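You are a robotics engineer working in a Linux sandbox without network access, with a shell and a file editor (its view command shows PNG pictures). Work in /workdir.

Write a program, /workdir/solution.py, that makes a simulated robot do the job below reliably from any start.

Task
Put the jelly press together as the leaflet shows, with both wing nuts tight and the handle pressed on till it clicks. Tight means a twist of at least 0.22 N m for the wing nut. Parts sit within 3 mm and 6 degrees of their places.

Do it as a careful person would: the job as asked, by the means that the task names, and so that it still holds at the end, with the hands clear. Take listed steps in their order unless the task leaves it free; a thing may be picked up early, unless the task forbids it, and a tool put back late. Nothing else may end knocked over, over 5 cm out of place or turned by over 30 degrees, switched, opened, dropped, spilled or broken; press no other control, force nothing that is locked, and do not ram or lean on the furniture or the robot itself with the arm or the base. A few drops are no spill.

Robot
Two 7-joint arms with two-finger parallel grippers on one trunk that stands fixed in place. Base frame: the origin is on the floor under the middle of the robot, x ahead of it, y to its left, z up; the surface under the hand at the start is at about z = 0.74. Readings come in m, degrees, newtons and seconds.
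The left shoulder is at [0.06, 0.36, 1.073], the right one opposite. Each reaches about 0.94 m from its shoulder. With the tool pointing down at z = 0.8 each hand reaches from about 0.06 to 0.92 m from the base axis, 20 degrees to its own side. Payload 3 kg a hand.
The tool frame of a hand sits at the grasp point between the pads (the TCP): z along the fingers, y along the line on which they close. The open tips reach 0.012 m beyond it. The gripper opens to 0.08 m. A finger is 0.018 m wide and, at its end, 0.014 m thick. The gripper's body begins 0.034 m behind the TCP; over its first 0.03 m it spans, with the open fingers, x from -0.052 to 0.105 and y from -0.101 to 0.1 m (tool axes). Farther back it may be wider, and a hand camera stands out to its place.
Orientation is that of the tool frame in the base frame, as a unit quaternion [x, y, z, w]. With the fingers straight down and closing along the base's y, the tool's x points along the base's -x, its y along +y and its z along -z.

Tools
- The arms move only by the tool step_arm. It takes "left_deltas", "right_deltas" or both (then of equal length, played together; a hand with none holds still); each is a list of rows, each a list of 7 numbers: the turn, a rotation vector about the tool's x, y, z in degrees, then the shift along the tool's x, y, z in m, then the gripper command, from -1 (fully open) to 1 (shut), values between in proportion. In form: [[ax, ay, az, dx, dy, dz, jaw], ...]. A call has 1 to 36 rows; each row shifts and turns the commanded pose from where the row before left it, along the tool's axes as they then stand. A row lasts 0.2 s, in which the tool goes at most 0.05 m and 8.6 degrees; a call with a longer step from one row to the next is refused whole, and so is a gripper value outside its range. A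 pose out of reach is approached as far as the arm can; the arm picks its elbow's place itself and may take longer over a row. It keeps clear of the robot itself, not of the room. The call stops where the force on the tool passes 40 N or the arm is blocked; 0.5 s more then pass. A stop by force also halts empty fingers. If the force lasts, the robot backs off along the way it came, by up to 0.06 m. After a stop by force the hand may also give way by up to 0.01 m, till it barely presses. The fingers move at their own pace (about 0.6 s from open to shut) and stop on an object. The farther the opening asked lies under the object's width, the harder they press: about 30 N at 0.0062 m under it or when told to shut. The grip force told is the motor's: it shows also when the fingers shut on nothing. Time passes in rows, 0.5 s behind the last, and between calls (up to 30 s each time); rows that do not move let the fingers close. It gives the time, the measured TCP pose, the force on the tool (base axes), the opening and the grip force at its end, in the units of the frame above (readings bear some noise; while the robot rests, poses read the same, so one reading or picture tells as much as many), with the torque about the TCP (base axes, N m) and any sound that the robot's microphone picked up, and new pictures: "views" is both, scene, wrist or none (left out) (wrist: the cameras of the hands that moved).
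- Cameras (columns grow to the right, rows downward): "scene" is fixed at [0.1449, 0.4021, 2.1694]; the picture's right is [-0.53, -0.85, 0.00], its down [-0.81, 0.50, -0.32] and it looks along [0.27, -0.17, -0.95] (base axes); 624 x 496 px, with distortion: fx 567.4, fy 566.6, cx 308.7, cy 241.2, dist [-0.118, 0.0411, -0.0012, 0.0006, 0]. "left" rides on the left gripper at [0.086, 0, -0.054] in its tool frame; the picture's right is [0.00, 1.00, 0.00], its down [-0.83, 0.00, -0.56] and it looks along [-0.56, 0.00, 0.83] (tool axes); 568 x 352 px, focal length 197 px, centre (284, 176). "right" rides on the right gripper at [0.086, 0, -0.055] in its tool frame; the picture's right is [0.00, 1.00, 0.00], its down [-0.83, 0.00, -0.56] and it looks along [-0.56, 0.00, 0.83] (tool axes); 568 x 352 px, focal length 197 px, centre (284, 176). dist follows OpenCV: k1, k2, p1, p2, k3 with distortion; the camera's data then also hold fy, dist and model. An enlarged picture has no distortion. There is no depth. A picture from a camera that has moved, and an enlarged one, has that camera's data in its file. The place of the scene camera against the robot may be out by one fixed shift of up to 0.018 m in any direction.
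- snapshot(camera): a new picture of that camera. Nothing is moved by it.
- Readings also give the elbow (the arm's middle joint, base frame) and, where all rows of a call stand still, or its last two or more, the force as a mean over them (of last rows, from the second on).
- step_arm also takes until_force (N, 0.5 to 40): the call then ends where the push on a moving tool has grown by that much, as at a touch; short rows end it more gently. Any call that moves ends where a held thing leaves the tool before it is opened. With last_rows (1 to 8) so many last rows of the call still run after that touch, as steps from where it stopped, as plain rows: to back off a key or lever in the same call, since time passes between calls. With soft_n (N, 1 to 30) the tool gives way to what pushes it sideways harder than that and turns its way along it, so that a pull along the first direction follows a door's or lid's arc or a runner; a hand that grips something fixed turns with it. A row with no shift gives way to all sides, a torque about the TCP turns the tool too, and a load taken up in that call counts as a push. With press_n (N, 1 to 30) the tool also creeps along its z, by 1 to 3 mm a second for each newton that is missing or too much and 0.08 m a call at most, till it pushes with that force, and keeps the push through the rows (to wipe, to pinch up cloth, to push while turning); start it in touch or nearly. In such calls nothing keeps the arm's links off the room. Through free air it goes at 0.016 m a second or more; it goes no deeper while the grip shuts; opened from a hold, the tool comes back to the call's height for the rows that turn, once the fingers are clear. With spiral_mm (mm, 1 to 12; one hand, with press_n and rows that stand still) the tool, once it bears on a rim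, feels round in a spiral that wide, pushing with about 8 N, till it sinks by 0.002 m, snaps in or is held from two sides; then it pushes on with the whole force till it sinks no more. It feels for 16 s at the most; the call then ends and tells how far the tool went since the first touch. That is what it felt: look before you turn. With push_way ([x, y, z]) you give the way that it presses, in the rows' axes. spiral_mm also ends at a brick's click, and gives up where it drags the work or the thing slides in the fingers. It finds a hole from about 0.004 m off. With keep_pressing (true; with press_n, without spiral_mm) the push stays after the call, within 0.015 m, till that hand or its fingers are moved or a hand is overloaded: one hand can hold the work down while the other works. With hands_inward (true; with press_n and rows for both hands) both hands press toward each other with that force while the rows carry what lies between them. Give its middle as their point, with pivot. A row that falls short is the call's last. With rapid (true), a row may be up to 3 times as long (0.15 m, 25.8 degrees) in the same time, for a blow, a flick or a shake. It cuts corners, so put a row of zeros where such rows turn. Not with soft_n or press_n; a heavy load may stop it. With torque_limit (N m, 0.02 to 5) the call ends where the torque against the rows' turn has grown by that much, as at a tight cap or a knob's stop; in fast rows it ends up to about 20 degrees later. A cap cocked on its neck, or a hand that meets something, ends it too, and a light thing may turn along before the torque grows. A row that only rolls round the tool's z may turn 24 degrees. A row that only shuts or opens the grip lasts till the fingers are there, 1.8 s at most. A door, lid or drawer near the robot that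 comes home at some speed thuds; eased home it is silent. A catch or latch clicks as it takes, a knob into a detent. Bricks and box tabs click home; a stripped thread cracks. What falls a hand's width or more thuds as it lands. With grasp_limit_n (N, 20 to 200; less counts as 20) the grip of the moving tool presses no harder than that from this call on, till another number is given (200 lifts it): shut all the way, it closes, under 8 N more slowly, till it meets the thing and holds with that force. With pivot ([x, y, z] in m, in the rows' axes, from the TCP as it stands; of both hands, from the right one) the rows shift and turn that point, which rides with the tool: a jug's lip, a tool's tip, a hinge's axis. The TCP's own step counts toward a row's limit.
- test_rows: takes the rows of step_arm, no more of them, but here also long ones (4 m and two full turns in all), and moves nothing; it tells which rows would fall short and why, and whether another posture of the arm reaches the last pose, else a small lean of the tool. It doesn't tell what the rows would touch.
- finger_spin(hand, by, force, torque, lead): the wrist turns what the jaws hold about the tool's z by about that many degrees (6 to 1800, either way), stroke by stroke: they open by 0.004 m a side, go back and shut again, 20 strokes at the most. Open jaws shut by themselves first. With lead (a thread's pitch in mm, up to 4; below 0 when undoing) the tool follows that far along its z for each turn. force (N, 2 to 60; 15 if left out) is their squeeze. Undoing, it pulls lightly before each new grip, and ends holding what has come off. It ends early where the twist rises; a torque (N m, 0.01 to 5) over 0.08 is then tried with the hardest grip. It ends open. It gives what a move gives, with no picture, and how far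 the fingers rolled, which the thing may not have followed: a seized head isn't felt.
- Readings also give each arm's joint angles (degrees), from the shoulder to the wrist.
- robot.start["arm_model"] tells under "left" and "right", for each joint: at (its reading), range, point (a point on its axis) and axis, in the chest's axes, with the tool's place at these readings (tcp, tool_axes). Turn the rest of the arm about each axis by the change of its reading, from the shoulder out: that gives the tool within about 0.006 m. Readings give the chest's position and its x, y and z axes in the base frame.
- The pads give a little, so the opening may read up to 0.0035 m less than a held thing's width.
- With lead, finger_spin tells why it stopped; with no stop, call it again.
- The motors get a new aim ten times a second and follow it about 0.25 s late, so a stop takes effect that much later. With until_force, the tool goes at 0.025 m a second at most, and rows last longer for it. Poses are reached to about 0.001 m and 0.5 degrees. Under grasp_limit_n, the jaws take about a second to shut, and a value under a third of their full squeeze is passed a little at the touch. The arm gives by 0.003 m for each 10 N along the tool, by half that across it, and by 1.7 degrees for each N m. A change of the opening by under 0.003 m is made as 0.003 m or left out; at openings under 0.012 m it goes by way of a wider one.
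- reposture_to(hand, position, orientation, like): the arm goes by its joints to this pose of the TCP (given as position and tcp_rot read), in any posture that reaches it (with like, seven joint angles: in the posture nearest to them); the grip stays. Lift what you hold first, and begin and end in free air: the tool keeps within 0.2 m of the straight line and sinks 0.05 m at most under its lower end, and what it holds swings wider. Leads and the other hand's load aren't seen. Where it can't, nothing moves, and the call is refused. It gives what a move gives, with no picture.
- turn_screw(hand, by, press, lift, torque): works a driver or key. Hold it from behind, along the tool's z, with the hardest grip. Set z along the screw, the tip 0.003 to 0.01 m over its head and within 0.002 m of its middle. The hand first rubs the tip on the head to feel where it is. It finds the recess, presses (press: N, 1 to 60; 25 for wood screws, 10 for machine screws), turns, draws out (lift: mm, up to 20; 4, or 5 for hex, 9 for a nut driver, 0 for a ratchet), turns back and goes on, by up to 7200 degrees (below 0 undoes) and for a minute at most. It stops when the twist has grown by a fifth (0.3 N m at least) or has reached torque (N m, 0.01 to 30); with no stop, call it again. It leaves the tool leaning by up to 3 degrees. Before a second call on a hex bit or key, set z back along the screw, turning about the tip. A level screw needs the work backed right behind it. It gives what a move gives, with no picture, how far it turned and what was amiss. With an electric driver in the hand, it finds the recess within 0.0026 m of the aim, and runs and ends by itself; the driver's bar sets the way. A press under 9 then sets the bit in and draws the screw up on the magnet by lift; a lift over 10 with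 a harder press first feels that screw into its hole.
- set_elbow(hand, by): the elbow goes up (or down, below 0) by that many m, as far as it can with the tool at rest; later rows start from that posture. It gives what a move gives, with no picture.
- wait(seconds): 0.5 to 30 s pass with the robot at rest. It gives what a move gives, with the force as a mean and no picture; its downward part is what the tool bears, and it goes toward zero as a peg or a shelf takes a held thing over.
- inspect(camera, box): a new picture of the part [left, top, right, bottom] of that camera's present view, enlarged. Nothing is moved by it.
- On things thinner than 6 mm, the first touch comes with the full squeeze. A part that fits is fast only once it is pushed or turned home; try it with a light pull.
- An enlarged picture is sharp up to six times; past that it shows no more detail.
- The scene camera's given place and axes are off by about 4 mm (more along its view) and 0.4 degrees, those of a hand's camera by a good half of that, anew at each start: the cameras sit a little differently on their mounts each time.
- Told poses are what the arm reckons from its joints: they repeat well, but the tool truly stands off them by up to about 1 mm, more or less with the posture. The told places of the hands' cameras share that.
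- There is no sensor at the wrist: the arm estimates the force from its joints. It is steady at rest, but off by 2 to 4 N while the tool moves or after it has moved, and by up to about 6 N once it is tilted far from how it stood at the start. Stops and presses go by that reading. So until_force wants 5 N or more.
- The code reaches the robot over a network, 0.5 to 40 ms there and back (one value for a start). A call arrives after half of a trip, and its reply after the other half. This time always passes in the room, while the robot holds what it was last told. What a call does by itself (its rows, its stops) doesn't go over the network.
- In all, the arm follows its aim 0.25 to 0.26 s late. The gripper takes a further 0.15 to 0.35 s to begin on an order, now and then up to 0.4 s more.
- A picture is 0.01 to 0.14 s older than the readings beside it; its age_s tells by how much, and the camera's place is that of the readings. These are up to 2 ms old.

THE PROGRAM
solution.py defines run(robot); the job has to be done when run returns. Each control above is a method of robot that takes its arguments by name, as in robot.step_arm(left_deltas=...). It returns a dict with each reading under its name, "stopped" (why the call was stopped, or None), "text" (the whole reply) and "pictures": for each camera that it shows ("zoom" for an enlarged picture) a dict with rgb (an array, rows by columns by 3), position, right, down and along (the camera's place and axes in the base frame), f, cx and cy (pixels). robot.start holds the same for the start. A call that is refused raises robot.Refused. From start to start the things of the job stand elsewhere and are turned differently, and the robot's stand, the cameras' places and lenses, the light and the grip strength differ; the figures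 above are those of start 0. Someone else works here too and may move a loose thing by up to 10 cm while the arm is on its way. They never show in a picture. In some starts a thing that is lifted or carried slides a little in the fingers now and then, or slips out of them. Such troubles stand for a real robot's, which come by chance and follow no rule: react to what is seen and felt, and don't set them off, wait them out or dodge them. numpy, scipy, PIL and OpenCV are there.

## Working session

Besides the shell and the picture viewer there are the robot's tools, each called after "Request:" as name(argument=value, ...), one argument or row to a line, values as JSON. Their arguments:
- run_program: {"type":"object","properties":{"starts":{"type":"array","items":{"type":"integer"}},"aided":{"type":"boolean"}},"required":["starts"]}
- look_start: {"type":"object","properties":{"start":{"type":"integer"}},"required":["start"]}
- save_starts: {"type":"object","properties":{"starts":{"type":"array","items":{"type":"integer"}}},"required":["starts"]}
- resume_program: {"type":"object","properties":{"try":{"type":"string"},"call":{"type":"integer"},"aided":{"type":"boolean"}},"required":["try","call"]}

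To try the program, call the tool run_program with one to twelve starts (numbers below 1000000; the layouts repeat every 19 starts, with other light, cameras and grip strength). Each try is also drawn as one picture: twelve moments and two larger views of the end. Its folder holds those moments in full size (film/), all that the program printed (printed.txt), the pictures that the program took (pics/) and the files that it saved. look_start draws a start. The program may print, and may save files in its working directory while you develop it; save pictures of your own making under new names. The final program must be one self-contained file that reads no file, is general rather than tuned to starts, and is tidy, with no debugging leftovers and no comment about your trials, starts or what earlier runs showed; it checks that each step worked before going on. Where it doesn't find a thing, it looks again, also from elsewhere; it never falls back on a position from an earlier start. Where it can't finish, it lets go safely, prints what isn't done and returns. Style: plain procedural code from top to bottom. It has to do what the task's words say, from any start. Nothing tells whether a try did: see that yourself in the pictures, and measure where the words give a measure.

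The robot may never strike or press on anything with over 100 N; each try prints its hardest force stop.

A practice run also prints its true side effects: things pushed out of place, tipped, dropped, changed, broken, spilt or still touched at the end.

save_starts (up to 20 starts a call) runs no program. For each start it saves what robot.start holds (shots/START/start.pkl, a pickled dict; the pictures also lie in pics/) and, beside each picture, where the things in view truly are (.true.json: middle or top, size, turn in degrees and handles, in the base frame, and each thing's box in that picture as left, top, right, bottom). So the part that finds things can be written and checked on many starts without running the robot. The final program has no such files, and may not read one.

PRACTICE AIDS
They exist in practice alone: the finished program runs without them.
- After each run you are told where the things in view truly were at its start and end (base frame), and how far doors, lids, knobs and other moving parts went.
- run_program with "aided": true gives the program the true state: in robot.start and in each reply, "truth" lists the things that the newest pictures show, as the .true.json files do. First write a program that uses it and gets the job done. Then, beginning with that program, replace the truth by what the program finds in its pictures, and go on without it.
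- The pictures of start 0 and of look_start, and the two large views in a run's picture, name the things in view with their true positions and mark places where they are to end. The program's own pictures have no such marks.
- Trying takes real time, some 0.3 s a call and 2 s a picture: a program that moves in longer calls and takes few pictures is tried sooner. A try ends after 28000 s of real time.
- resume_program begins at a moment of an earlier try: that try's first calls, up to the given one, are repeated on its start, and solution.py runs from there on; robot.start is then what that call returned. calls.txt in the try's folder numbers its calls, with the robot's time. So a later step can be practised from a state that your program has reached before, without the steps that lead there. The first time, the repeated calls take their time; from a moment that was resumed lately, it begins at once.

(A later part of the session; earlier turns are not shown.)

```bash
cd /workdir && cat parts/i_look.py parts/j_plan.py
```

```text
# ---------------------------------------------------------------- looking

SURE, PLAIN = 1.12, 1.55  # scores in whole pictures: the thing is there, and its pose is beyond doubt
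FAIR, SHARP = 0.55, 0.8  # supports in an enlarged picture: the thing is there, and no other pose need be tried
RACK_SEATS = [shift(x, y, 0.018) for y in (-0.093, -0.031, 0.031, 0.093) for x in (-0.03, 0.03)]
VANTAGES = [[(0.39, 0.36, 1.19, 0), (0.42, 0.02, 1.19, 0)],
            [(0.55, 0.45, 1.17, -40), (0.58, 0.12, 1.17, 30)],
            [(0.36, 0.56, 1.17, 0), (0.62, 0.30, 1.15, -85)]]


def make_things():
    """A thing that sits in another has that one as its host, and a seat in the host's frame."""
    kinds = make_kinds()
    things = [SimpleNamespace(kind=kinds[name], shape=kinds[name].shape, pose=None, found=False, host=None, seat=None, rests=[])
              for name in ["base", "leaflet", "rack", "pan", "beam", "rest", "ram", "hoop", "cup", "handle", "nut", "nut"]
              + ["stave"] * 8]
    for stave, seat in zip(things[-8:], RACK_SEATS):
        stave.host, stave.seat = things[2], seat
    return things


def named(job, *names):
    return [thing for thing in job.things if thing.kind.name in names]


def group(job, host):
    return [host] + [thing for thing in job.things if thing.host is host]


def joined(things):
    """One shape of things of a group, in the frame of their host."""
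    return mesh(*[(apply(np.eye(4) if thing.host is None else thing.seat, thing.shape.points), thing.shape.faces,
                   thing.shape.colours) for thing in things])


def note(job, host, pose):
    """Notes where a thing is, with all that sits in it."""
    for thing in group(job, host):
        thing.pose, thing.found = pose if thing is host else pose @ thing.seat, True


def cover_of(job, but):
    return triangles([thing for thing in job.things if thing.found and not any(thing is other for other in but)])


def corners_of(things):
    return np.vstack([apply(thing.pose, thing.shape.points) for thing in things])


def look(job, arm, points=None, margin=0.012):
    """A picture by a hand's camera, enlarged round some points if they are given."""
    tool = tool_pose(job, arm)
    if points is None:
        picture = job.robot.snapshot(camera=arm.side)["pictures"][arm.side]
    else:
        lens = arm.lens
        pixels, depths = project(lens, apply(inverse(tool @ lens.camera @ arm.mount @ inverse(lens.camera)), points))
        low, high = np.clip([pixels.min(0), pixels.max(0)], 0, lens.size)
        half = lens.size / 2 * np.clip(np.max((high - low + 2 * margin * lens.focus / depths.mean()) / lens.size), 0.17, 1)
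        middle = np.clip((low + high) / 2, half, lens.size - half)
        picture = job.robot.inspect(camera=arm.side, box=np.r_[middle - half, middle + half].round(1).tolist())["pictures"]["zoom"]
    picture = {**picture, "position": picture["position"] + tool[:3, :3] @ arm.pivot}
    view = make_view(picture, arm.mount, tool, opening(job, arm))
    keep(job, arm, picture, view)  #DEV
    if arm.white is None:
        arm.white = table_colour(view)
    view.odds = colour_odds(view, arm.white)
    return view


def calibrate(job, arm):
    """Finds a camera's true place on its hand."""
    tool = tool_pose(job, arm)
    mount, support = camera_mount(look(job, arm, apply(tool, pad_lines().reshape(-1, 3)), 0.02), tool)
    say(arm.side, "mount", mount[:3, 3] * 1000, support)  #DEV
    arm.mount = arm.mount @ mount
    arm.calibrated = support > 0.85


def hunches(job, views, thing):
    if thing.kind.name == "leaflet":
        return leaflet_guesses(views)
    beam, = named(job, "beam")
    if thing.kind.name == "rest" and beam.found:
        return [shift(*beam.pose[:2, 3], TABLE) @ turn(z=heading(beam.pose[:, 0]))]
    return [] if thing.pose is None else [thing.pose]


def locate(job, arm, views):
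    """Checks that the things are where they were, and searches for the others. An arm takes a second look at doubtful parts."""
    hosts = [thing for thing in job.things if thing.host is None and not any(arm.load is thing for arm in job.arms)]
    for thing in [thing for thing in hosts if thing.found]:
        members = group(job, thing)
        match = judge(views, joined(members), thing.kind, thing.pose, cover_of(job, members))
        if match.score < SURE:
            for member in members:
                member.found = False
        elif apart(match.pose, thing.pose)[0] > 0.003:
            note(job, thing, match.pose)
    for thing in [thing for thing in hosts if not thing.found]:
        shape, cover = joined(group(job, thing)), cover_of(job, [])
        match = search(views, shape, thing.kind, cover, job.outline, hunches(job, views, thing))
        say("search", thing.kind.name, match.score, match.support, match.pose)  #DEV
        if thing.kind.grasps and 0 < match.score < PLAIN:
            view = look(job, arm, apply(match.pose, shape.points), 0.03)
            match = max(match, search([view], shape, thing.kind, cover, job.outline, [match.pose]), key=lambda match: match.score)
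            say("  zoomed", match.score, match.support, match.pose)  #DEV
        if match.score > (SURE if thing.kind.grasps else 0.8):
            note(job, thing, match.pose)


def survey(job, wanted):
    """Looks over the table from more and more places till the wanted things are found."""
    views, arms = [], [arm for arm in job.arms if not arm.load]
    for places in VANTAGES:
        for arm in arms:
            set_jaws(job, arm, 0.08)
            for x, y, z, yaw in places:
                travel(job, arm, shift(x, y * arm.sign, z) @ turn(z=yaw * arm.sign) @ DOWN)
                if not arm.calibrated:
                    calibrate(job, arm)
                views.append(look(job, arm))
        if job.outline is None:
            job.outline = cv2.convexHull(np.float32(np.vstack([table_outline(view) for view in views])))[:, 0]
        locate(job, arms[-1], views)
        sketch(job, views, "survey")  #DEV
        if all(thing.found for thing in wanted):
            return


def look_at(job, arm, thing):
    """Finds a thing exactly from close by."""
    host = thing.host or thing
    members = group(job, host)
    shape, cover = joined(members), cover_of(job, members)
    view = look(job, arm, corners_of(members), 0.02)
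    match = best_match([view], shape, host.kind, [host.pose], cover)
    say("look_at", thing.kind.name, match.score, match.support, delta(host.pose, match.pose))  #DEV
    if match.support < SHARP:
        match = search([view], shape, host.kind, cover, job.outline, [match.pose])
        say("  again", match.score, match.support, delta(host.pose, match.pose))  #DEV
    if match.support < FAIR:
        view = look(job, arm)
        match = search([view], shape, host.kind, cover, job.outline)
        say("  wide", match.score, match.support, match.pose)  #DEV
        if match.score < SURE:
            raise Setback(f"the {thing.kind.name} isn't where it was")
    note(job, host, match.pose)
    if thing.host:
        thing.pose, support = fit([view], thing.shape, thing.pose, cover_of(job, [thing]), [0.001, 0.001, 0.0003, 0.3, 0.3, 1], 0.001)
        say("  own", support, delta(host.pose @ thing.seat, thing.pose))  #DEV
        if support < 0.5:
            thing.host, thing.pose, thing.found = None, None, False
            raise Setback(f"the {thing.kind.name} isn't in the {host.kind.name}")
    sketch(job, [view], "look_" + thing.kind.name)  #DEV


# ---------------------------------------------------------------- choosing arms and grasps

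CARRY_COST = 6


def make_place(host, seat, guides=(), kind=None):
    """Where a thing is to go: a seat in a host's frame and the things that guide it in, or a pose on the table."""
    depth, drop, rise = kind.fit if kind else (0.0, 0.0005, 0.03)
    slack = 0.008 if kind and kind.name == "handle" else 0.003
    return SimpleNamespace(host=host, seat=seat, guides=guides, depth=depth, drop=drop, rise=rise, slack=slack)


def pose_of(place):
    return place.seat if place.host is None else place.host.pose @ place.seat


def grasp_costs(job, maps, kind, grasps, poses):
    """What it costs each arm to hold a thing with each grasp at rows of poses, and which pose of a row is cheapest.

    Both by row, arm and grasp."""
    tools = np.array([poses @ grasp.pose for grasp in grasps])
    costs = np.full((len(job.arms), *tools.shape[:3]), np.inf)
    own = np.full(tools.shape[:3], np.inf)
    slants = np.degrees(np.arccos(np.clip(np.sum(poses[..., :3, 2] * poses[:, :1, :3, 2], -1), -1, 1)))
    for k, grasp in enumerate(grasps):
        usable = (tools[k, ..., 2, 2] < 0.1) & (np.abs(tools[k, ..., 2, 1]) < 0.45)
        fingers, body = carried(tools[k][usable], finger_points(grasp.opening)), carried(tools[k][usable], BODY)
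        free = (headroom(maps[2], fingers) > -0.0005) & (headroom(maps[4], body) > 0.003)
        tight = 2.0 * (headroom(maps[6], fingers) < 0.0005) + 1.5 * (headroom(maps[20], body) < 0.005)
        own[k][usable] = np.where(free, tight, np.inf)
        own[k] += grasp.cost + grasp.lying * (poses[..., 2, 2] < 0.7) + slants / 10 + 2 * (1 + tools[k, ..., 2, 2])
    low = tools[np.isfinite(own)]
    high = low.copy()
    high[:, 2, 3] = np.where(low[:, 2, 3] > 0.81, np.maximum(low[:, 2, 3] + kind.fit[2] + 0.025, 1.02), 0.92)
    for k, arm in enumerate(job.arms if len(low) else ()):
        angles, reached = solve(arm, low)
        lifted, cleared = solve(arm, high, angles)
        spare = np.minimum(np.minimum(angles, lifted) - arm.limits[:, 0], arm.limits[:, 1] - np.maximum(angles, lifted))
        strain = np.maximum(0, 20 - spare[:, 1:].min(1)) / 10 + np.linalg.norm(low[:, :2, 3] - arm.shoulder[:2] - [0.45, 0], axis=1)
        strain += np.abs(angles[:, 6]) / 400 + np.abs(angles[:, 2]) / 20
        for failure in [goal for culprit, goal in job.failures if culprit is arm]:
            strain += 3 * np.exp(-np.sum(((low - failure)[:, :2] * [1.5, 1.5, 1.5, 15]) ** 2, (1, 2)))
        costs[k][np.isfinite(own)] = np.where(reached & cleared & (arm_room(maps, arm, angles) > 0), strain, np.inf)
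    costs = (costs + own).transpose(2, 0, 1, 3)
    return costs.min(3), costs.argmin(3)


def hold_on(points):
    """The width of what lies between the pads, of points in the tool frame, and what a hold on that costs."""
    between = points[(np.abs(points[:, 0]) < 0.009) & (points[:, 2] < 0.012)]
    padded = between[np.abs(between[:, 2] - 0.001) < 0.007]
    if len(padded) < 20 or np.ptp(padded[:, 1]) < max(0.002, np.ptp(between[:, 1]) - 0.001):
        return 0.0, np.inf
    one, other = (padded[np.abs(padded[:, 1] - end) < 0.0007] for end in (padded[:, 1].min(), padded[:, 1].max()))
    askew = np.linalg.norm((one[:, None] - other)[..., ::2], axis=2).min()
    return np.ptp(padded[:, 1]), 10 * askew / np.ptp(padded[:, 1])


def rough_grasps(job, maps, kind, pose):
    """The best few grasps of a thing as it now lies, also askew and off centre, for where the room allows none of its own."""
    heights, points, grasps = height_maps(job)[2], apply(pose, skin(kind.shape, 0.0012)), []
    spots = np.unique(carried(pose @ kind.twins, np.array([grasp.point for grasp in kind.grasps])).reshape(-1, 3).round(3), axis=0)
    ahead = heading(pose[:, np.argmin(np.abs(pose[2, :3]))])
    for spot in spots[::1 + len(spots) // 9]:
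        near = points[np.linalg.norm(points - spot, axis=1) < 0.05]
        for yaw, roll, lean in itertools.product(range(0, 360, 15), (0, -10, 10), range(-50, 51, 10)):
            tool = shift(*spot) @ turn(z=ahead + yaw) @ turn(x=roll) @ DOWN @ turn(y=lean)
            seen = apply(inverse(tool), near)
            across = np.append(seen[(np.abs(seen[:, 0]) < 0.012) & (seen[:, 2] < 0.012), 1], 0)
            tool, width = tool @ shift(y=(across.min() + across.max()) / 2), np.ptp(across)
            for aside in (0, 0.034 - width / 2, width / 2 - 0.034) if width < 0.066 else ():
                gape, start = width + 0.012 + 2 * abs(aside), tool @ shift(y=aside)
                lift = shift(z=max(0, 0.002 - headroom(heights, apply(start, finger_points(gape)))))
                if headroom(maps[4], apply(lift @ start, BODY)) > 0.003:
                    held, cost = hold_on(apply(inverse(lift @ tool), near))
                    cost += 5 + (lean / 40) ** 2 + abs(roll) / 10 + abs(aside) * 80
                    if cost < 15:
                        grasps.append(make_grasp(inverse(pose) @ lift @ start, apply(inverse(pose), tool[:3, 3]), held, gape,
                                                 cost, final=False, give=0.75 * held))
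    costs = grasp_costs(job, maps, kind, grasps, pose[None, None])[0].min((0, 1)) if grasps else []
    return [grasps[k] for k in np.argsort(costs)[:30] if costs[k] < np.inf]


def free_spots(job, maps, kind):
    """Bare spots of the table where a thing can be put down, to the left, ahead and to the right."""
    bare = np.zeros(maps[2].shape, np.uint8)
    cv2.fillConvexPoly(bare, ((job.outline - MAP_CORNER) / CELL).astype(np.int32), 1)
    room = cv2.distanceTransform(bare & (maps[2] < TABLE + 0.001), cv2.DIST_L2, 3) * CELL
    room -= np.linalg.norm(kind.shape.points[:, :2], axis=1).max()
    y, x = np.indices(room.shape) * CELL + MAP_CORNER[::-1, None, None]
    spots = []
    for side in (0.33, 0, -0.33):
        best = np.argmax(np.minimum(room, 0.1) - 0.25 * np.hypot(x - 0.5, y - side) - (room < 0.02))
        spots.append((x.flat[best], y.flat[best]))
    return spots


def relay_places(job, maps, thing):
    """Places where a thing can wait to be taken with another grasp or by the other arm."""
    kind = thing.kind
    if kind.name == "stave":
        rack, = named(job, "rack")
        empty = [seat for seat in RACK_SEATS if not any(other.seat is seat and other.host is rack for other in job.things)]
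        places = [make_place(rack, seat, ("rack",), kind) for seat in empty]
    else:
        places = []
    for rest, yaws in kind.rests[:2] + thing.rests:
        places += [make_place(None, shift(x, y, TABLE) @ turn(z=yaw) @ rest)
                   for x, y in free_spots(job, maps, kind) for yaw in yaws[::3]]
    return places


def landings(kind, pose):
    """The poses in which a thing may be let go on the table. A nut rights itself from a slant."""
    slants = (0, 15, -15, 25, -25) if kind.name == "nut" else (0,)
    poses = np.array([pose @ twin @ turn(x=slant) for slant in slants for twin in kind.twins])
    poses[:, 2, 3] += apply(pose, kind.shape.points)[:, 2].min() - carried(poses, kind.shape.points)[..., 2].min(1)
    return poses


def as_it_is(thing):
    """The rests of a thing that keeps its present slant."""
    return [(raised(frame((0, 0, 0), thing.pose[:3, :3]), thing.shape.points, 0), range(0, 360, 10))]


def plan(job, thing, place):
    """The first carry on the cheapest way of a thing to its place, with up to two halts. With no place, to any halt."""
    kind, maps = thing.kind, height_maps(job, thing)
    holder = next((arm for arm in job.arms if arm.load is thing), None)
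    pose, grasps = raised(thing.pose, kind.shape.points, TABLE), kind.grasps
    ends = np.array([pose @ kind.twins, (shift(z=place.drop) @ pose_of(place) if place else pose) @ kind.twins])
    if holder:
        grasps = grasps + [SimpleNamespace(**{**vars(holder.grasp), "pose": inverse(holder.grip)})]
    elif not thing.host and grasp_costs(job, maps, kind, grasps, ends[:1])[0].min() > 8:
        grasps = grasps + rough_grasps(job, maps, kind, pose)
        thing.rests = as_it_is(thing)
    (source, target), (source_twin, target_twin) = grasp_costs(job, maps, kind, grasps, ends)
    target[:, [not (place and grasp.final) for grasp in grasps]] = np.inf
    if holder:
        source[:] = np.inf
        source[[arm is holder for arm in job.arms], -1] = 0
    places, totals, poses, choices = [place], (source + target)[None], ends[1:], target_twin[None]
    if totals.min() > CARRY_COST + 3:
        halts = relay_places(job, maps, thing)
        arrivals = np.array([landings(kind, pose_of(halt)) for halt in halts])
        arrive, arrive_twin = grasp_costs(job, maps, kind, grasps, arrivals)
        leave = grasp_costs(job, maps, kind, grasps, arrivals[:, :len(kind.twins)])[0]
        onward = (leave + target).min((1, 2)) + CARRY_COST
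        onward = np.minimum(onward, ((leave[:, None] + arrive).min((2, 3)) + onward + CARRY_COST).min(1))
        places, poses, choices = places + halts, [*poses, *arrivals], np.vstack([choices, arrive_twin])
        totals = np.vstack([totals, source + arrive + (onward[:, None, None] if place else 0)])
    where, who, how = np.unravel_index(np.argmin(totals), totals.shape)
    if totals.min() == np.inf:
        return SimpleNamespace(cost=np.inf)
    return SimpleNamespace(cost=totals.min(), thing=thing, arm=job.arms[who], grasp=grasps[how], place=places[where],
                           start=ends[0][source_twin[who, how]] @ grasps[how].pose,
                           twin=inverse(shift(z=places[where].drop) @ pose_of(places[where])) @ poses[where][choices[where, who, how]])


def way_down(job, thing):
    """A carry of a held thing to any halt, at its present slant if no other is in reach."""
    carry = plan(job, thing, None)
    if carry.cost == np.inf:
        thing.rests = as_it_is(thing)
        carry = plan(job, thing, None)
    return carry
```

```bash
cd /workdir && cat parts/k_work.py parts/l_steps.py
```

```text
# ---------------------------------------------------------------- taking and putting

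TOUCH, TWIST = 8, 0.45  # the force (N) that ends a gentle move, and the twist (N m) that ends the turning of a nut
WING_TIPS, FORK = 0.054, 0.026  # openings that clear a nut's wings, and that clear only its hub
PRIED = 8  # the force (N) with which the wings pry at that fork under a twist of 0.3 N m or more
PITCH = 0.00125
FASTENERS = "nut", "handle"


def nearest_twin(kind, pose, like):
    return min(pose @ kind.twins, key=lambda twin: apart(twin, like)[1])


def take(job, carry):
    """Picks a thing up. Gives False if it has moved so far that the carry needs a new plan."""
    arm, thing, grasp = carry.arm, carry.thing, carry.grasp
    set_jaws(job, arm, grasp.opening)
    travel(job, arm, shift(z=0.07) @ carry.start)
    look_at(job, arm, thing)
    pose = nearest_twin(thing.kind, thing.pose, carry.start @ inverse(grasp.pose))
    goal = pose @ grasp.pose
    distance, angle = apart(goal, carry.start)
    if distance > 0.015 or angle > 15 or headroom(height_maps(job, thing)[0], apply(goal, bulk(arm))) < -0.003:
        return False
    nudge = pose[:3, :3] @ grasp.nudge
    go_to(job, arm, shift(z=0.035) @ shift(*-0.003 * nudge) @ goal, 0.005, until_force=TOUCH)
    for _ in range(2):
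        if slide_to(job, arm, shift(*-0.003 * nudge) @ goal, 0.005, until_force=TOUCH):
            rise(job, arm, 0.0005)
        if tool_pose(job, arm)[2, 3] < goal[2, 3] - 0.003 * nudge[2] + 0.0035:
            break
    else:
        raise Setback(f"the fingers don't get down to the {thing.kind.name}")
    view = look(job, arm, corners_of([thing]))
    seen, support = fit([view], thing.shape, pose, cover_of(job, [thing]), [0.001, 0.001, 0.001, 1, 1, 1], 0.0015)
    say("  between", support, delta(pose, seen))  #DEV
    sketch(job, [view], "between_" + thing.kind.name)  #DEV
    if support < 0.5:
        raise Setback(f"the {thing.kind.name} isn't between the fingers")
    if nudge.any():
        go_to(job, arm, shift(*0.002 * nudge) @ goal, 0.003)
    set_jaws(job, arm, 0, 20 if thing.kind.name == "nut" and not grasp.final else 200)  # a hard pinch can shoot a nut away
    say("gripped", thing.kind.name, grasp.width * 1000, opening(job, arm) * 1000, delta(goal, tool_pose(job, arm)))  #DEV
    if not max(0.001, grasp.width - grasp.give) < opening(job, arm) < grasp.width + 0.004:
        set_jaws(job, arm, grasp.opening)
        raise Setback(f"the fingers missed the {thing.kind.name}")
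    grip = inverse(grasp.pose) if nudge.any() else inverse(tool_pose(job, arm)) @ pose
    arm.load, arm.grasp, arm.grip = thing, copy.copy(grasp), shift(y=-apply(grip, grasp.point)[1]) @ grip
    arm.origin, thing.host = (thing.pose, thing.host), None
    if slide_to(job, arm, shift(z=0.02) @ tool_pose(job, arm), 0.005, until_force=20):
        arm.load = None
        thing.pose, thing.host = arm.origin
        set_jaws(job, arm, grasp.opening)
        raise Setback(f"the {thing.kind.name} doesn't come along")
    return True


def sight_load(job, arm, view, error):
    """Finds how the held thing sits in the fingers, also where it has slid or swung in them. Tells whether it shows."""
    thing, tool, cover = arm.load, tool_pose(job, arm), cover_of(job, [arm.load])
    spread = [0.003, 0.0007, 0.002, 2, 5, 1.5]
    pose, support = fit([view], thing.shape, thing.pose, cover, spread, error, tool)
    say("  load", support, delta(tool, pose @ inverse(arm.grip)))  #DEV
    slides = [shift(x, 0, z) for x in (-0.003, 0, 0.003) for z in (0, 0.003, 0.006) if support < 0.85]
    slides += [shift(z=z) @ turn(y=swing) for z in (0, 0.005, 0.01) for swing in (0, -8, 8, -18, 18, -30, 30) if support < 0.7]
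    for moved in slides:
        other = fit([view], thing.shape, tool @ moved @ arm.grip, cover, spread, 0.002, tool)
        if other[1] > support + 0.04:
            pose, support = other
            say("  load again", support, delta(tool, pose @ inverse(arm.grip)))  #DEV
    if support > 0.4:
        thing.pose, arm.grip = pose, inverse(tool) @ pose
    return support > 0.4


def sight_place(job, place, view, error):
    """Finds exactly where a seat is, from the things round it. Tells whether they are in sight."""
    guides = [thing for thing in group(job, place.host) if thing.kind.name in place.guides]
    shape, cover = joined(guides), cover_of(job, guides)
    if len(edge_points(view, shape, place.host.pose, cover)[0]) < 40:
        return False
    pose, support = None, 0.0
    for reach in (error, 0.001, 0.008):
        other = fit([view], shape, place.host.pose, cover, [0.006, 0.006, 0.0007, 0.1, 0.1, 2], reach, shift(*pose_of(place)[:3, 3]))
        say("  place", other[1], delta(pose_of(place), other[0] @ place.seat))  #DEV
        if other[1] > support + 0.04:
            pose, support = other
        if support > SHARP:
            break
    if support < 0.4:
        raise Setback(f"the {place.host.kind.name} isn't where it was")
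    note(job, place.host, pose)
    return True


def find_pivot(job, arm, place):
    """Finds how far the fingers sit off the axis round which the hand rolls, from two looks at a seat half a turn apart."""
    axes, spots = [], []
    for angle in (60, -120):
        roll(job, arm, angle - wrist_angle(job, arm))
        if not sight_place(job, place, look(job, arm, pose_of(place)[None, :3, 3], 0.05), 0.004):
            return
        axes.append(tool_pose(job, arm)[:2, :2])
        spots.append(pose_of(place)[:2, 3])
    offset = np.linalg.solve(axes[0] - axes[1], spots[0] - spots[1])
    say("  pivot", -offset * 1000)  #DEV
    if np.linalg.norm(offset) < 0.004:
        arm.pivot, arm.aim = np.append(-offset, 0), None


def tool_goal(carry, height=0.0):
    """Where the tool has to be for the held thing to be some way over its place."""
    return shift(z=height) @ pose_of(carry.place) @ carry.twin @ inverse(carry.arm.grip)


def height_over(job, carry):
    return tool_pose(job, carry.arm)[2, 3] - tool_goal(carry)[2, 3]


def take_aim(job, carry, error):
    """Looks at the held thing and at its place. Gives False if it has shifted so far that the carry needs a new plan."""
    arm, thing, place = carry.arm, carry.thing, carry.place
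    view = look(job, arm, np.vstack([corners_of([thing]), apply(pose_of(place), thing.shape.points)]))
    if not sight_load(job, arm, view, error) and place.host:
        raise Setback(f"the {thing.kind.name} doesn't show in the fingers")
    near = height_over(job, carry) < place.rise + 0.005
    if place.host and not sight_place(job, place, view, error) and near and not sight_place(job, place, look(job, arm), error):
        raise Setback(f"the seat of the {thing.kind.name} is hidden")
    sketch(job, [view], "aim_" + thing.kind.name)  #DEV
    distance, angle = apart(inverse(arm.grip), carry.grasp.pose)
    return distance < 0.006 and angle < 8


def catch_thread(job, carry):
    """Turns a nut that bears on its stud, and tries with a light pull whether the thread has taken it."""
    arm = carry.arm
    go_to(job, arm, tool_goal(carry, height_over(job, carry) - 0.0015))
    for _ in range(3):
        roll(job, arm, 80, torque_limit=0.6)
        go_to(job, arm, (tool_pose(job, arm) if arm.aim is None else arm.aim) @ shift(z=0.0003))
    here = tool_pose(job, arm)
    slide_to(job, arm, shift(z=0.007) @ here, 0.001, until_force=7)
    lifted = tool_pose(job, arm)[2, 3] - here[2, 3]
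    say("  pull", lifted * 1000, job.now[arm.side + "_contact_force"], height_over(job, carry) * 1000)  #DEV
    return lifted < 0.003


def put(job, carry):
    """Brings the held thing to its place, lowers it in and lets go. Gives False if the carry needs a new plan."""
    arm, thing, place = carry.arm, carry.thing, carry.place
    screwed = place.host and thing.kind.name == "nut"
    travel(job, arm, tool_goal(carry, place.rise), down=False)
    if not take_aim(job, carry, 0.005):
        return False
    go_to(job, arm, tool_goal(carry, max(place.rise, height_over(job, carry))))
    go_to(job, arm, tool_goal(carry, place.rise), 0.02)
    if screwed and not arm.pivot.any():
        find_pivot(job, arm, place)
    for aside in ((0, 0), (0, 0), (1, 0), (-1, 0), (0, 1), (0, -1)):
        if screwed:
            roll(job, arm, -120 - wrist_angle(job, arm))
            carry.twin = turn(z=heading((inverse(pose_of(place)) @ thing.pose)[:, 0]))
        if place.host and not take_aim(job, carry, 0.002):
            return False
        offset = shift(*np.array(aside) * 0.0012)
        go_to(job, arm, offset @ tool_goal(carry, place.depth + 0.005), 0.01)
        say("  above", delta(tool_goal(carry, place.depth + 0.005), tool_pose(job, arm)))  #DEV
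        touched = slide_to(job, arm, offset @ tool_goal(carry, place.drop or -0.002), 0.002, until_force=TOUCH)
        say("  down", delta(tool_goal(carry), tool_pose(job, arm)), job.now[arm.side + "_contact_force"])  #DEV
        if catch_thread(job, carry) if screwed else not place.host or height_over(job, carry) < place.drop + place.slack:
            break
        rise(job, arm, place.rise - height_over(job, carry), 0.01)
    else:
        raise Setback(f"the {thing.kind.name} doesn't go in")
    arm.load = None
    if screwed:
        settle(job, thing, place)
    if not place.host:
        thing.pose = pose_of(place)
        if touched:
            rise(job, arm, 0.001)
    set_jaws(job, arm, arm.grasp.opening)
    rise(job, arm, 0.06)
    return True


def settle(job, thing, place):
    """Notes a thing as fitted. A nut or the handle keeps the height and the turn at which it is."""
    seen = inverse(pose_of(place)) @ thing.pose
    thing.host, thing.seat = place.host, place.seat
    if thing.kind.name in FASTENERS:
        thing.seat = place.seat @ shift(z=max(0, seen[2, 3])) @ turn(z=heading(seen[:, 0]))
    note(job, place.host, place.host.pose)


def sight_seat(job, arm, thing, place, guess):
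    """Looks at a thing in its seat. Gives its pose in the seat's frame."""
    thing.pose, guess = guess, inverse(place.host.pose) @ guess
    view = look(job, arm, corners_of([thing]), 0.03)
    sight_place(job, place, view, 0.002)
    guess, cover, spread = place.host.pose @ guess, cover_of(job, [thing]), [0.002, 0.002, 0.003, 3, 3, 5]
    thing.pose, support = fit([view], thing.shape, guess, cover, spread, 0.0008)
    others = [guess]
    if thing.kind.name == "nut" and support < SHARP:
        others += [pose_of(place) @ shift(z=z) @ turn(z=yaw) for z in (0, 0.005) for yaw in range(0, 180, 20)]
    for pose in others:
        other = fit([view], thing.shape, pose, cover, spread, 0.003)
        if other[1] > support + 0.06:
            thing.pose, support = other
    say("  seated", support, delta(nearest_twin(thing.kind, pose_of(place), guess), thing.pose))  #DEV
    sketch(job, [view], "seated_" + thing.kind.name)  #DEV
    if support < 0.5:
        thing.host, thing.found = None, False
        raise Setback(f"the {thing.kind.name} doesn't show in its seat")
    return inverse(pose_of(place)) @ thing.pose


def check_seat(job, carry):
    """Notes a thing as fitted if it shows in its seat. If not, it stays loose where it is."""
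    thing, place = carry.thing, carry.place
    seen = sight_seat(job, carry.arm, thing, place, pose_of(place) @ carry.twin)
    twist = 0 if len(thing.kind.twins) > 8 else apart(nearest_twin(thing.kind, seen, np.eye(4)), np.eye(4))[1]
    if np.linalg.norm(seen[:2, 3]) > 0.0025 or seen[2, 3] > place.slack or tilt(seen) > 5 or twist > 8:
        raise Setback(f"the {thing.kind.name} doesn't sit right")
    settle(job, thing, place)


# ---------------------------------------------------------------- making fast

def straight_over(job, arm, place, height):
    """The pose of a tool that points down from some height over a place, turned as it now is."""
    return shift(*apply(pose_of(place), [0, 0, height])) @ turn(z=heading(tool_pose(job, arm)[:, 0]) + 180) @ DOWN


def hover(job, place, width):
    """Brings an open hand over a place, unless one is there. Gives that arm."""
    point = apply(pose_of(place), [0, 0, 0.075])
    arm = min(job.arms, key=lambda arm: np.linalg.norm(tool_pose(job, arm)[:3, 3] - point))
    if np.linalg.norm(tool_pose(job, arm)[:3, 3] - point) > 0.06:
        arm = min(job.arms, key=lambda arm: np.linalg.norm(arm.shoulder - point))
        travel(job, arm, shift(*point) @ turn(z=heading(point - arm.shoulder)) @ DOWN)
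    set_jaws(job, arm, width)
    return arm


def wind_back(job, arm, wings):
    """Rolls the hand back till its fingers stand on both sides of a nut's wings. Gives the stroke that it then has."""
    across = heading((inverse(tool_pose(job, arm)) @ wings)[:, 0]) + wrist_angle(job, arm)
    first = (across + 155) % 180 - 155
    roll(job, arm, first - wrist_angle(job, arm))
    return min(130 - first, 225)


def turn_down(job, arm, stroke, near):
    """Turns a nut by a stroke of the fork, in small bits if it is near the beam. Tells whether it came tight."""
    while stroke > 5:
        before = tool_pose(job, arm)
        stop = roll(job, arm, min(stroke, 45 if near else stroke), 5 if near else 8.5, torque_limit=TWIST if near else 0.7)
        if stop or grip_force(job, arm) > PRIED / 2:
            pried = 0
            for _ in range(7):
                roll(job, arm, 2.5)
                pried = pried + 1 if grip_force(job, arm) > PRIED else 0
                if pried == 3:
                    return True
        stroke -= max(5, (heading((inverse(before) @ tool_pose(job, arm))[:, 0]) + 10) % 360 - 10)
    return False


def tighten(job, nut, place):
    """Runs a nut down with the fingers as a fork against its wings, half a turn at a time, till it is tight."""
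    arm = hover(job, place, WING_TIPS)
    if not arm.pivot.any():
        find_pivot(job, arm, place)
    height = sight_seat(job, arm, nut, place, nut.pose)[2, 3]
    stroke = wind_back(job, arm, nut.pose)
    go_to(job, arm, straight_over(job, arm, place, 0.053))
    go_to(job, arm, straight_over(job, arm, place, 0.023), 0.005, until_force=TOUCH)
    while True:
        set_jaws(job, arm, FORK, 20)
        tight = turn_down(job, arm, stroke, height < 0.0018)
        height -= PITCH * max(0, stroke - 45) / 360
        wings = tool_pose(job, arm) @ turn(z=-45) @ DOWN
        set_jaws(job, arm, WING_TIPS)
        if tight or height < -0.002:
            break
        stroke = wind_back(job, arm, wings)
    rise(job, arm, 0.04)
    height = sight_seat(job, arm, nut, place, frame(pose_of(place)[:3, 3], wings[:3, :3]))[2, 3]
    settle(job, nut, place)
    if not tight or height > 0.0015:
        raise Setback("the nut isn't tight")


def press_home(job, handle, place):
    """Presses the handle down with the shut fingers till it clicks."""
    arm = hover(job, place, 0.05)
    sight_seat(job, arm, handle, place, handle.pose)
    go_to(job, arm, straight_over(job, arm, place, 0.06))
    set_jaws(job, arm, 0)
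    for force in (24, 30, 36):
        slide_to(job, arm, straight_over(job, arm, place, 0.01), 0.002, until_force=force)
        say("  press", force, delta(straight_over(job, arm, place, 0.04), tool_pose(job, arm)), str(job.sounds))  #DEV
        go_to(job, arm, straight_over(job, arm, place, 0.05), 0.01)
        clicked = any("snap" in sound or "click" in sound for sound in job.sounds)
        if clicked:
            break
    rise(job, arm, 0.03)
    set_jaws(job, arm, 0.05)
    if sight_seat(job, arm, handle, place, handle.pose)[2, 3] > 0.002 or not clicked:
        raise Setback("the handle hasn't clicked home")


# ---------------------------------------------------------------- the job

def begin(robot):
    job = SimpleNamespace(robot=robot, now=dict(robot.start), things=make_things(), outline=None, sounds=[],
                          mishaps=(Setback, robot.Refused, ValueError, cv2.error),
                          goal=(None, None), failures=[], arms=[make_arm(robot.start, side) for side in ("left", "right")])
    for arm in job.arms:
        arm.lens = make_view(robot.start["pictures"][arm.side], np.eye(4), np.eye(4), 0.08)
        arm.lens.camera = inverse(tool_pose(job, arm)) @ arm.lens.camera
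        arm.lens.eye = arm.lens.camera[:3, 3]
    return job


def leaflet_steps(job):
    """The parts and their places, in the leaflet's order."""
    base, = named(job, "base")
    steps = [("cup", shift(0, -0.118, 0.010), ("base",)), ("pan", shift(z=0.064), ("base",))]
    steps += [("stave", turn(z=angle) @ shift(0.047, 0, 0.080), ("pan",)) for angle in (0, 180, 45, 135, 225, 315, 90, 270)]
    steps += [("hoop", shift(z=0.144), ("stave",)), ("ram", shift(z=0.080), ("stave", "hoop")), ("beam", shift(z=0.198), ("base",))]
    steps += [("nut", shift(x, 0, 0.214), ("base", "beam")) for x in (-0.095, 0.095)] + [("handle", shift(z=0.249), ("beam",))]
    return [(name, make_place(base, seat, guides, named(job, name)[0].kind)) for name, seat, guides in steps]


def recover(job, name):
    """Backs the hands off and looks over the table again."""
    for arm in job.arms:
        if tool_pose(job, arm)[2, 3] < 1.05:
            slide_to(job, arm, shift(z=0.04) @ tool_pose(job, arm), 0.01)
    survey(job, named(job, "base", name))


def fitted(job, name, place):
    """The part that sits in a place, if there is one. A nut or the handle that is found there isn't pulled at again."""
    for thing in named(job, name):
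        if name in FASTENERS and thing.found and not thing.host and not any(arm.load is thing for arm in job.arms):
            seen = inverse(pose_of(place)) @ thing.pose
            if np.linalg.norm(seen[:2, 3]) < 0.005 and abs(seen[2, 3]) < 0.01 and tilt(seen) < 8:
                settle(job, thing, place)
        if thing.host is place.host and np.allclose(thing.seat[:2, 3], place.seat[:2, 3], atol=0.005):
            return thing
    return None


def next_carry(job, name, place):
    held = [arm.load for arm in job.arms if arm.load]
    loose = held or [thing for thing in named(job, name) if thing.found and thing.host is not place.host]
    if not loose or not place.host.found:
        job.failures += [job.goal] * 2  # a whole survey has failed
        raise Setback(f"the {name if place.host.found else 'base'} isn't in sight")
    carry = min([plan(job, thing, place) for thing in loose[:3]], key=lambda carry: carry.cost)
    if carry.cost == np.inf and held:
        carry = way_down(job, held[0])
    if carry.cost == np.inf:
        raise Setback(f"no hand can bring the {name} to its place")
    say("PLAN", name, carry.cost, carry.arm.side, carry.grasp.width * 1000, carry.grasp.cost, carry.place is place, carry.start)  #DEV
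    return carry


def do_step(job, name, place):
    """Brings a part to its place, by as many carries as it takes, and makes it fast. Tells whether that worked."""
    lost = False
    job.sounds, job.failures = [], []
    for _ in range(24):
        try:
            if lost:
                recover(job, name)
            lost = False
            checkpoint(job)  #DEV
            if not fitted(job, name, place):
                carry = next_carry(job, name, place)
                if (carry.arm.load or take(job, carry)) and put(job, carry) and carry.place.host and not carry.thing.host:
                    check_seat(job, carry)
            part = fitted(job, name, place)
            if part:
                checkpoint(job)  #DEV
                if name == "nut":
                    tighten(job, part, place)
                if name == "handle":
                    press_home(job, part, place)
                return True
        except job.mishaps as setback:
            print(f"Looking again: {setback}.")
            say("SETBACK", str(setback))  #DEV
            lost = True
            job.failures.append(job.goal)  # other ways get their turn
            for arm in job.arms:
                if arm.load:
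                    arm.grasp.final = False
            if len(job.failures) >= 12:
                break
    return False


def clear_away(job):
    """Puts down what a hand still holds, and parks both hands."""
    for arm in sorted(job.arms, key=lambda arm: -tool_pose(job, arm)[2, 3]):
        try:
            if arm.load:
                carry = way_down(job, arm.load)
                if carry.cost < np.inf:
                    put(job, carry)
            travel_alone(job, arm, arm.park, True)
        except job.mishaps as setback:
            print(f"While clearing away: {setback}.")


def assemble(job):
    steps = leaflet_steps(job)
    steps = [step for k, step in enumerate(steps) if not fitted(job, *step) or k == getattr(job, "redo", None)]  #DEV
    while steps and do_step(job, *steps[0]):
        steps.pop(0)
    clear_away(job)
    print("Not done: " + ", ".join(name for name, _ in steps) if steps else "The press is put together.")


def run(robot):
    job = begin(robot)
    try:
        for arm in job.arms:
            rise(job, arm, 1.17 - tool_pose(job, arm)[2, 3])
        survey(job, job.things)
    except job.mishaps as setback:
        print(f"The first look was cut short: {setback}.")
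    assemble(job)
```

```bash
cd /workdir && cat build.py && cat dev/devpart.py && cat dev/lib.py && cat dev/t16.py && cat dev/mkresume.py && nproc && free -g
```

```text
import glob,sys,re
src=''.join(open(f).read() for f in sorted(glob.glob('/workdir/parts/[a-z]_*.py')))
if len(sys.argv)>1 and sys.argv[1]=='final':
    src=''.join(l for l in src.splitlines(True) if '#DEV' not in l)
else:
    src+=open('/workdir/dev/devpart.py').read()
    for extra in sys.argv[1:]: src+=open(extra).read()
open('/workdir/solution.py','w').write(src); compile(src,'solution.py','exec'); print(len(src.splitlines()),'lines')


# ---- development only
import pickle, time
COUNT = SimpleNamespace(calls=0, pics=0, sketches=0, t0=time.process_time())
def fmt(a):
    if isinstance(a, np.ndarray) and a.shape == (4, 4): return f"[{a[0,3]:.4f} {a[1,3]:.4f} {a[2,3]:.4f} h{heading(a[:,0]):.0f} t{tilt(a):.0f}]"
    if isinstance(a, (np.ndarray, list, tuple)): return "(" + " ".join(f"{x:.1f}" for x in a) + ")"
    if isinstance(a, (float, np.floating)): return f"{a:.2f}"
    return str(a)
def say(*a):
    open("log.txt", "a").write(f"{COUNT.calls:4d} " + " ".join(fmt(x) for x in a) + "\n")
def delta(a, b):
    t = to_twist(inverse(a) @ b)
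    return np.r_[t[:3] * 1000, t[3:]]
def trace(job, arm, control, arguments):
    COUNT.calls += 1
    n = job.now; s = arm.side
    extra = {k: v for k, v in arguments.items() if k in ("until_force", "press_n", "torque_limit", "spiral_mm", "soft_n")}
    rows = arguments.get(s + "_deltas")
    open("trace.txt", "a").write(f"{COUNT.calls:4d} t{n['clock']:.0f} {s} {len(rows) if rows else 'swing'} {extra or ''} {fmt(tool_pose(job, arm))} w{n[s+'_width']*1000:.1f} g{n[s+'_grip_force']} F{fmt(n[s+'_contact_force'])} T{n[s+'_torque']} q{[round(x) for x in n[s+'_joint angles']]} {n['stopped'] or ''}\n")
    open("texts.txt", "a").write(f"{COUNT.calls:4d} {n['text']}\n")
    if n["stopped"] and "as much as was asked" not in n["stopped"]: say("  STOP", n["stopped"][:110])
    for l in n["text"].splitlines():
        if l.startswith("heard"): say("  HEARD", l)
def keep(job, arm, picture, view):
    COUNT.calls += 1; COUNT.pics += 1
    view.number = COUNT.calls
    p = dict(picture); p["state"] = {k: v for k, v in job.now.items() if k not in ("text", "arm_model", "pictures", "truth")}
    p["side"], p["mount"], p["white"], p["pivot"] = arm.side, arm.mount, arm.white, arm.pivot
    p["things"] = [(t.kind.name, t.pose, t.found, t.host and t.host.kind.name, t.seat, t is arm.load) for t in job.things]
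    pickle.dump(p, open(f"p{COUNT.calls:04d}.pkl", "wb"))
def sketch(job, views, name):
    from PIL import Image
    for v in views:
        im = cv2.resize(v.rgb, None, fx=1.5, fy=1.5, interpolation=cv2.INTER_CUBIC)
        for t in job.things:
            if t.found and in_picture(v, project(v, apply(t.pose, t.shape.points))[0]).any():
                p = project(v, edge_points(v, t.shape, t.pose, cover_of(job, [t]), 3)[0])[0]
                p = np.round((p + .5) * 1.5 - .5).astype(int); im[p[:, 1], p[:, 0]] = (255, 0, 255)
        cv2.putText(im, f"{v.number} {name}", (3, 14), 0, 0.5, (255, 255, 0))
        Image.fromarray(im).save(f"s{v.number:04d}_{name}.jpg", quality=92)
def checkpoint(job):
    if not hasattr(COUNT, "start"):
        COUNT.start = {k: v for k, v in job.robot.start.items() if k != "truth"}
        COUNT.start["pictures"] = {c: dict(p, rgb=np.zeros_like(p["rgb"])) for c, p in COUNT.start["pictures"].items()}
    index = lambda items, x: next((k for k, y in enumerate(items) if y is x), None)
    S = dict(start=COUNT.start, outline=job.outline, now={k: v for k, v in job.now.items() if k not in ("arm_model", "pictures", "truth")},
             things=[dict({k: v for k, v in t.__dict__.items() if k not in ("kind", "shape", "grasps")}, host=index(job.things, t.host)) for t in job.things],
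             arms=[dict(mount=a.mount, pivot=a.pivot, white=a.white, calibrated=a.calibrated, jaw=a.jaw, grip=a.grip, load=index(job.things, a.load), grasp=a.grasp,
                        origin=a.origin and (a.origin[0], index(job.things, a.origin[1]))) for a in job.arms])
    pickle.dump(S, open(f"c{COUNT.calls:04d}.pkl", "wb"))
import pickle,glob,os,json,time,sys
for f in sorted(glob.glob('/workdir/parts/[a-z]_*.py')): exec(compile(open(f).read(),f,'exec'))
from PIL import Image
def state_tool(st,hand): return frame(st[hand+'_position'],Rotation.from_quat(st[hand+'_tcp_rot']).as_matrix())
def load(path,hand=None,mount=np.eye(4)):
    p=pickle.load(open(path,'rb')); hand=hand or ('left' if 'left' in os.path.basename(path) else 'right')
    st=p['state']; v=make_view(p,mount,state_tool(st,hand),st[hand+'_width']); v.name=path.split('/')[-2][4:]+'/'+os.path.basename(path)[:-4]; v.truth=p.get('truth'); v.side=hand; v.tool=state_tool(st,hand)
    return v
def draw(v,items,scale=1,cover=np.zeros((0,3,3)),text=''):
    im=cv2.resize(v.rgb,None,fx=scale,fy=scale,interpolation=cv2.INTER_CUBIC)
    for shape,pose in items:
        p=project(v,edge_points(v,shape,pose,cover,3/scale)[0])[0]
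        p=np.round((p+.5)*scale-.5).astype(int); im[p[:,1],p[:,0]]=(255,0,255)
    cv2.putText(im,getattr(v,'name','')+' '+text,(3,12),0,0.4,(255,0,255)); return im
def sheet(ims,cols=3,out='/workdir/tmp/s.png'):
    h=max(i.shape[0] for i in ims);w=max(i.shape[1] for i in ims); rows=(len(ims)+cols-1)//cols; S=np.zeros((rows*h,cols*w,3),np.uint8)
    for k,im in enumerate(ims): S[k//cols*h:k//cols*h+im.shape[0],k%cols*w:k%cols*w+im.shape[1]]=im
    Image.fromarray(S).save(out)
def truths(start):
    T={}
    for c in ['scene','left','right']:
        for t in json.load(open(f'/workdir/shots/{start%19}/pics/000_{c}.true.json'))['things']: T[(t['name'],tuple(t['centre']))]=t
    return list(T.values())
def loadp(path):
    """a picture saved by the dev run, with the things as the program then believed them"""
    p=pickle.load(open(path,'rb')); st=p['state']; h=p['side']
    T=state_tool(st,h)@shift(*p.get('pivot',(0,0,0)))
    v=make_view(p,p['mount'],T,st[h+'_width']); v.name=path.split('/')[-2]+'/'+os.path.basename(path)[:-4]; v.tool=T; v.white=p['white']
    job=SimpleNamespace(things=make_things(),arms=[])
    for t,(n,pose,found,host,seat,held) in zip(job.things,p['things']):
        t.pose,t.found,t.seat,t.held=pose,found,seat,held; t.host=named(job,host)[0] if host else None
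    if v.white is not None: v.odds=colour_odds(v,v.white)
    return v,job
PAL={"table":(200,200,200),"green":(0,160,0),"grey":(90,90,140),"paper":(255,255,255),"blue":(0,0,255),"wood":(255,170,60),"black":(60,60,60),"brown":(140,60,0),"brass":(255,255,0),"red":(255,0,0)}
def oddsim(v): return sum(v.odds[k][...,None]*np.array(c) for k,c in PAL.items()).astype(np.uint8)
def loadc(path):
    S=pickle.load(open(path,'rb')); job=begin(SimpleNamespace(Refused=KeyError,start=S['start'])); job.outline=S['outline']; job.now.update(S['now'])
    for t,d in zip(job.things,S['things']): t.__dict__.update(d); t.host=None if d['host'] is None else job.things[d['host']]
    for a,d in zip(job.arms,S['arms']):
        a.__dict__.update(d)
        if a.load is not None: a.load=job.things[a.load]; a.grasp=a.grasp if hasattr(a.grasp,'pose') else a.load.kind.grasps[a.grasp or 0]
    return job
def fmt(a):
    return f"[{a[0,3]:.4f} {a[1,3]:.4f} {a[2,3]:.4f} h{heading(a[:,0]):.0f} t{tilt(a):.0f}]"
def topview(job,text='',tools=()):
    cov=triangles([t for t in job.things if t.pose is not None]); col=np.concatenate([t.shape.colours for t in job.things if t.pose is not None])
    im=np.full((480,760,3),200,np.uint8); px=lambda p:np.stack([380-p[...,1]*500,560-p[...,0]*500],-1)
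    cv2.polylines(im,[px(job.outline).astype(np.int32)],True,(0,0,0))
    for k in np.argsort(cov[...,2].max(1)): cv2.fillConvexPoly(im,np.round(px(cov[k])*16).astype(np.int32),PAL.get(col[k],(120,120,120)),cv2.LINE_8,4)
    for T in tools:
        for p in px(apply(T,BODY)).astype(int): cv2.circle(im,tuple(p.tolist()),0,(255,0,255))
    for s in(1,-1): cv2.circle(im,tuple(px(np.array([0.06,0.36*s])).astype(int).tolist()),int(0.79*500),(90,90,90))
    cv2.putText(im,text,(3,14),0,0.5,(0,0,0)); return im
def why(job,t,P=None):
    maps=height_maps(job,t); k=t.kind; P=t.pose if P is None else P
    print(k.name,fmt(P))
    for g in k.grasps:
      for tw in k.twins[:8]:
        T=(P@tw@g.pose)[None]
        if T[0,2,2]>0.1 or abs(T[0,2,1])>.45: continue
        f=headroom(maps[2],carried(T,finger_points(g.opening)))[0]; b=headroom(maps[4],carried(T,BODY))[0]
        H=T.copy(); H[0,2,3]=max(1.02,T[0,2,3]+k.fit[2]+.025) if T[0,2,3]>.81 else .92
        ik=[]
        for arm in job.arms: q,ok=solve(arm,T); ik.append(f"{arm.side[0]}{int(ok[0])}{int(solve(arm,H,q)[1][0])}{int(arm_room(maps,arm,q)[0]>0)}")
        if f>-0.005: print(f'   w{g.width*1e3:.0f} lean {180-tilt(T[0]):.0f} cam{heading(T[0,:,0]):.0f} z{T[0,2,0]:.1f} f{f*1e3:.0f} b{b*1e3:.0f}',*ik)
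def at_call(r,c):
    return loadc([x for x in sorted(glob.glob(f'/workdir/runs/{r}/c0*.pkl')) if int(x[-8:-4])<=c][-1])
def layout(s):
    job=begin(SimpleNamespace(Refused=KeyError,start=pickle.load(open(f'/workdir/shots/{s}/start.pkl','rb'))))
    job.outline,P=pickle.load(open(f'/workdir/tmp/lay{s}.pkl','rb'))
    for t,(p,f) in zip(job.things,P): t.pose,t.found=p,f
    return job
def build_up(job,n):
    for name,place in leaflet_steps(job)[:n]:
        t=[t for t in named(job,name) if t.host is not place.host][0]; t.host,t.seat=place.host,place.seat; t.pose=pose_of(place)
from lib import *
def say(*a): pass
def chainplan(job,t,place,label):
    print('==',label,t.kind.name,fmt(t.pose))
    for _ in range(4):
        t0=time.time(); c=plan(job,t,place)
        if c.cost==np.inf: print('   NO PLAN'); return
        g=c.grasp; arm=c.arm; goal=pose_of(c.place)@c.twin@g.pose
        print(f'   cost {c.cost:.1f} {arm.side} w{g.width*1e3:.0f} open{g.opening*1e3:.0f} gc{g.cost:.1f} from {fmt(c.start)} to {fmt(goal)} thing {fmt(pose_of(c.place)@c.twin)} {time.time()-t0:.0f}s')
        for pose,name in ((arm.park,'park'),(c.start,'start')):
            q=solve(arm,pose[None])[0][0]; job.now[arm.side+'_joint angles']=q; job.now[arm.side+'_position']=pose[:3,3]; job.now[arm.side+'_tcp_rot']=Rotation.from_matrix(pose[:3,:3]).as_quat()
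            try:
                if name=='park': arm.jaw=1-g.opening/.04; route(job,arm,shift(z=.07)@c.start)
                else:
                    arm.load,arm.grip,arm.jaw=t,inverse(g.pose),1; route(job,arm,shift(z=c.place.rise)@goal)
            except Setback as e: print('     ',name,e)
            arm.load=None
        if c.place is place: return
        t.pose=pose_of(c.place); t.host,t.seat=c.place.host,c.place.seat
if __name__=='__main__':
    job=at_call('028_start3',479); chainplan(job,named(job,'nut')[1],leaflet_steps(job)[14][1],'3')
    job=layout(17); build_up(job,13); chainplan(job,max(named(job,'nut'),key=lambda t:t.pose[0,3]),leaflet_steps(job)[14][1],'17')
    job=layout(6); build_up(job,15); chainplan(job,named(job,'handle')[0],leaflet_steps(job)[15][1],'6')
    for k in (0,1):
        job=at_call('028_start7',358); chainplan(job,named(job,'nut')[k],leaflet_steps(job)[13][1],'7')
        job=at_call('028_start5',341); chainplan(job,named(job,'nut')[k],leaflet_steps(job)[13][1],'5')
    for lie in (shift(z=.009)@turn(x=90)@turn(z=18),shift(z=.0143)@turn(x=124)):
        job=at_call('028_start7',358); t=named(job,'nut')[0]; t.pose=shift(.48,.37,.74)@turn(z=-30)@lie; chainplan(job,t,leaflet_steps(job)[13][1],'odd')
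# mkresume.py RUN CALL [START]: embeds the job's state at a call in dev/resume.py
import sys,glob,pickle,base64,zlib,re,numpy as np,os
r=glob.glob('/workdir/runs/'+sys.argv[1]+'*')[0]; call=int(sys.argv[2]); start=int(re.findall(r'start(\d+)',r)[0])
if os.path.exists(f'{r}/c{call:04d}.pkl'): S=pickle.load(open(f'{r}/c{call:04d}.pkl','rb'))
else:
    st=pickle.load(open(f'/workdir/shots/{start}/start.pkl','rb'))
    for c in list(st['pictures']): st['pictures'][c]['rgb']=np.zeros_like(st['pictures'][c]['rgb'])
    P=[pickle.load(open(f,'rb')) for f in sorted(glob.glob(r+'/p0*.pkl')) if int(f[-8:-4])<=call]
    names=[t[0] for t in P[-1]['things']]
    S=dict(start=st,outline=pickle.load(open(f'/workdir/tmp/lay{start%19}.pkl','rb'))[0],
           things=[dict(pose=t[1],found=t[2],host=names.index(t[3]) if t[3] else None,seat=t[4]) for t in P[-1]['things']],
           arms=[dict(mount=p['mount'],white=p['white'],calibrated=True) for p in ([q for q in P if q['side']==s][-1] for s in('left','right'))])
S['call']=call
open('/workdir/dev/resume.py','w').write('\nSTATE='+repr(base64.b64encode(zlib.compress(pickle.dumps(S))).decode())+'''
def resume(robot):
    import base64,zlib
    S=pickle.loads(zlib.decompress(base64.b64decode(STATE))); COUNT.calls=S['call']; COUNT.start=S['start']
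    job=begin(SimpleNamespace(start=S['start'])); job.robot=robot; job.outline=S['outline']
    job.now.update(S.get('now',{})); job.now.update(robot.start)
    if 'now' not in S: job.now.update(robot.wait(seconds=0.5)); COUNT.calls+=1
    for t,d in zip(job.things,S['things']): t.__dict__.update(d); t.host=None if d['host'] is None else job.things[d['host']]
    for a,d in zip(job.arms,S['arms']):
        a.jaw=1-opening(job,a)/0.04; a.__dict__.update(d)
        if a.load is not None: a.load=job.things[a.load]; a.origin=(a.origin[0],None if a.origin[1] is None else job.things[a.origin[1]])
    return job
def weigh(job,arm,label):
    r=job.robot.wait(seconds=1); COUNT.calls+=1; job.now.update(r); say(label,r[arm.side+'_mean force'],np.array(r[arm.side+'_torque'])*100,'w',opening(job,arm)*1000,'g',r[arm.side+'_grip_force'])
def run(robot):
    assemble(resume(robot))
''')
2
               total        used        free      shared  buff/cache   available
Mem:               3           0           3           0           0           3
Swap:              0           0           0
```

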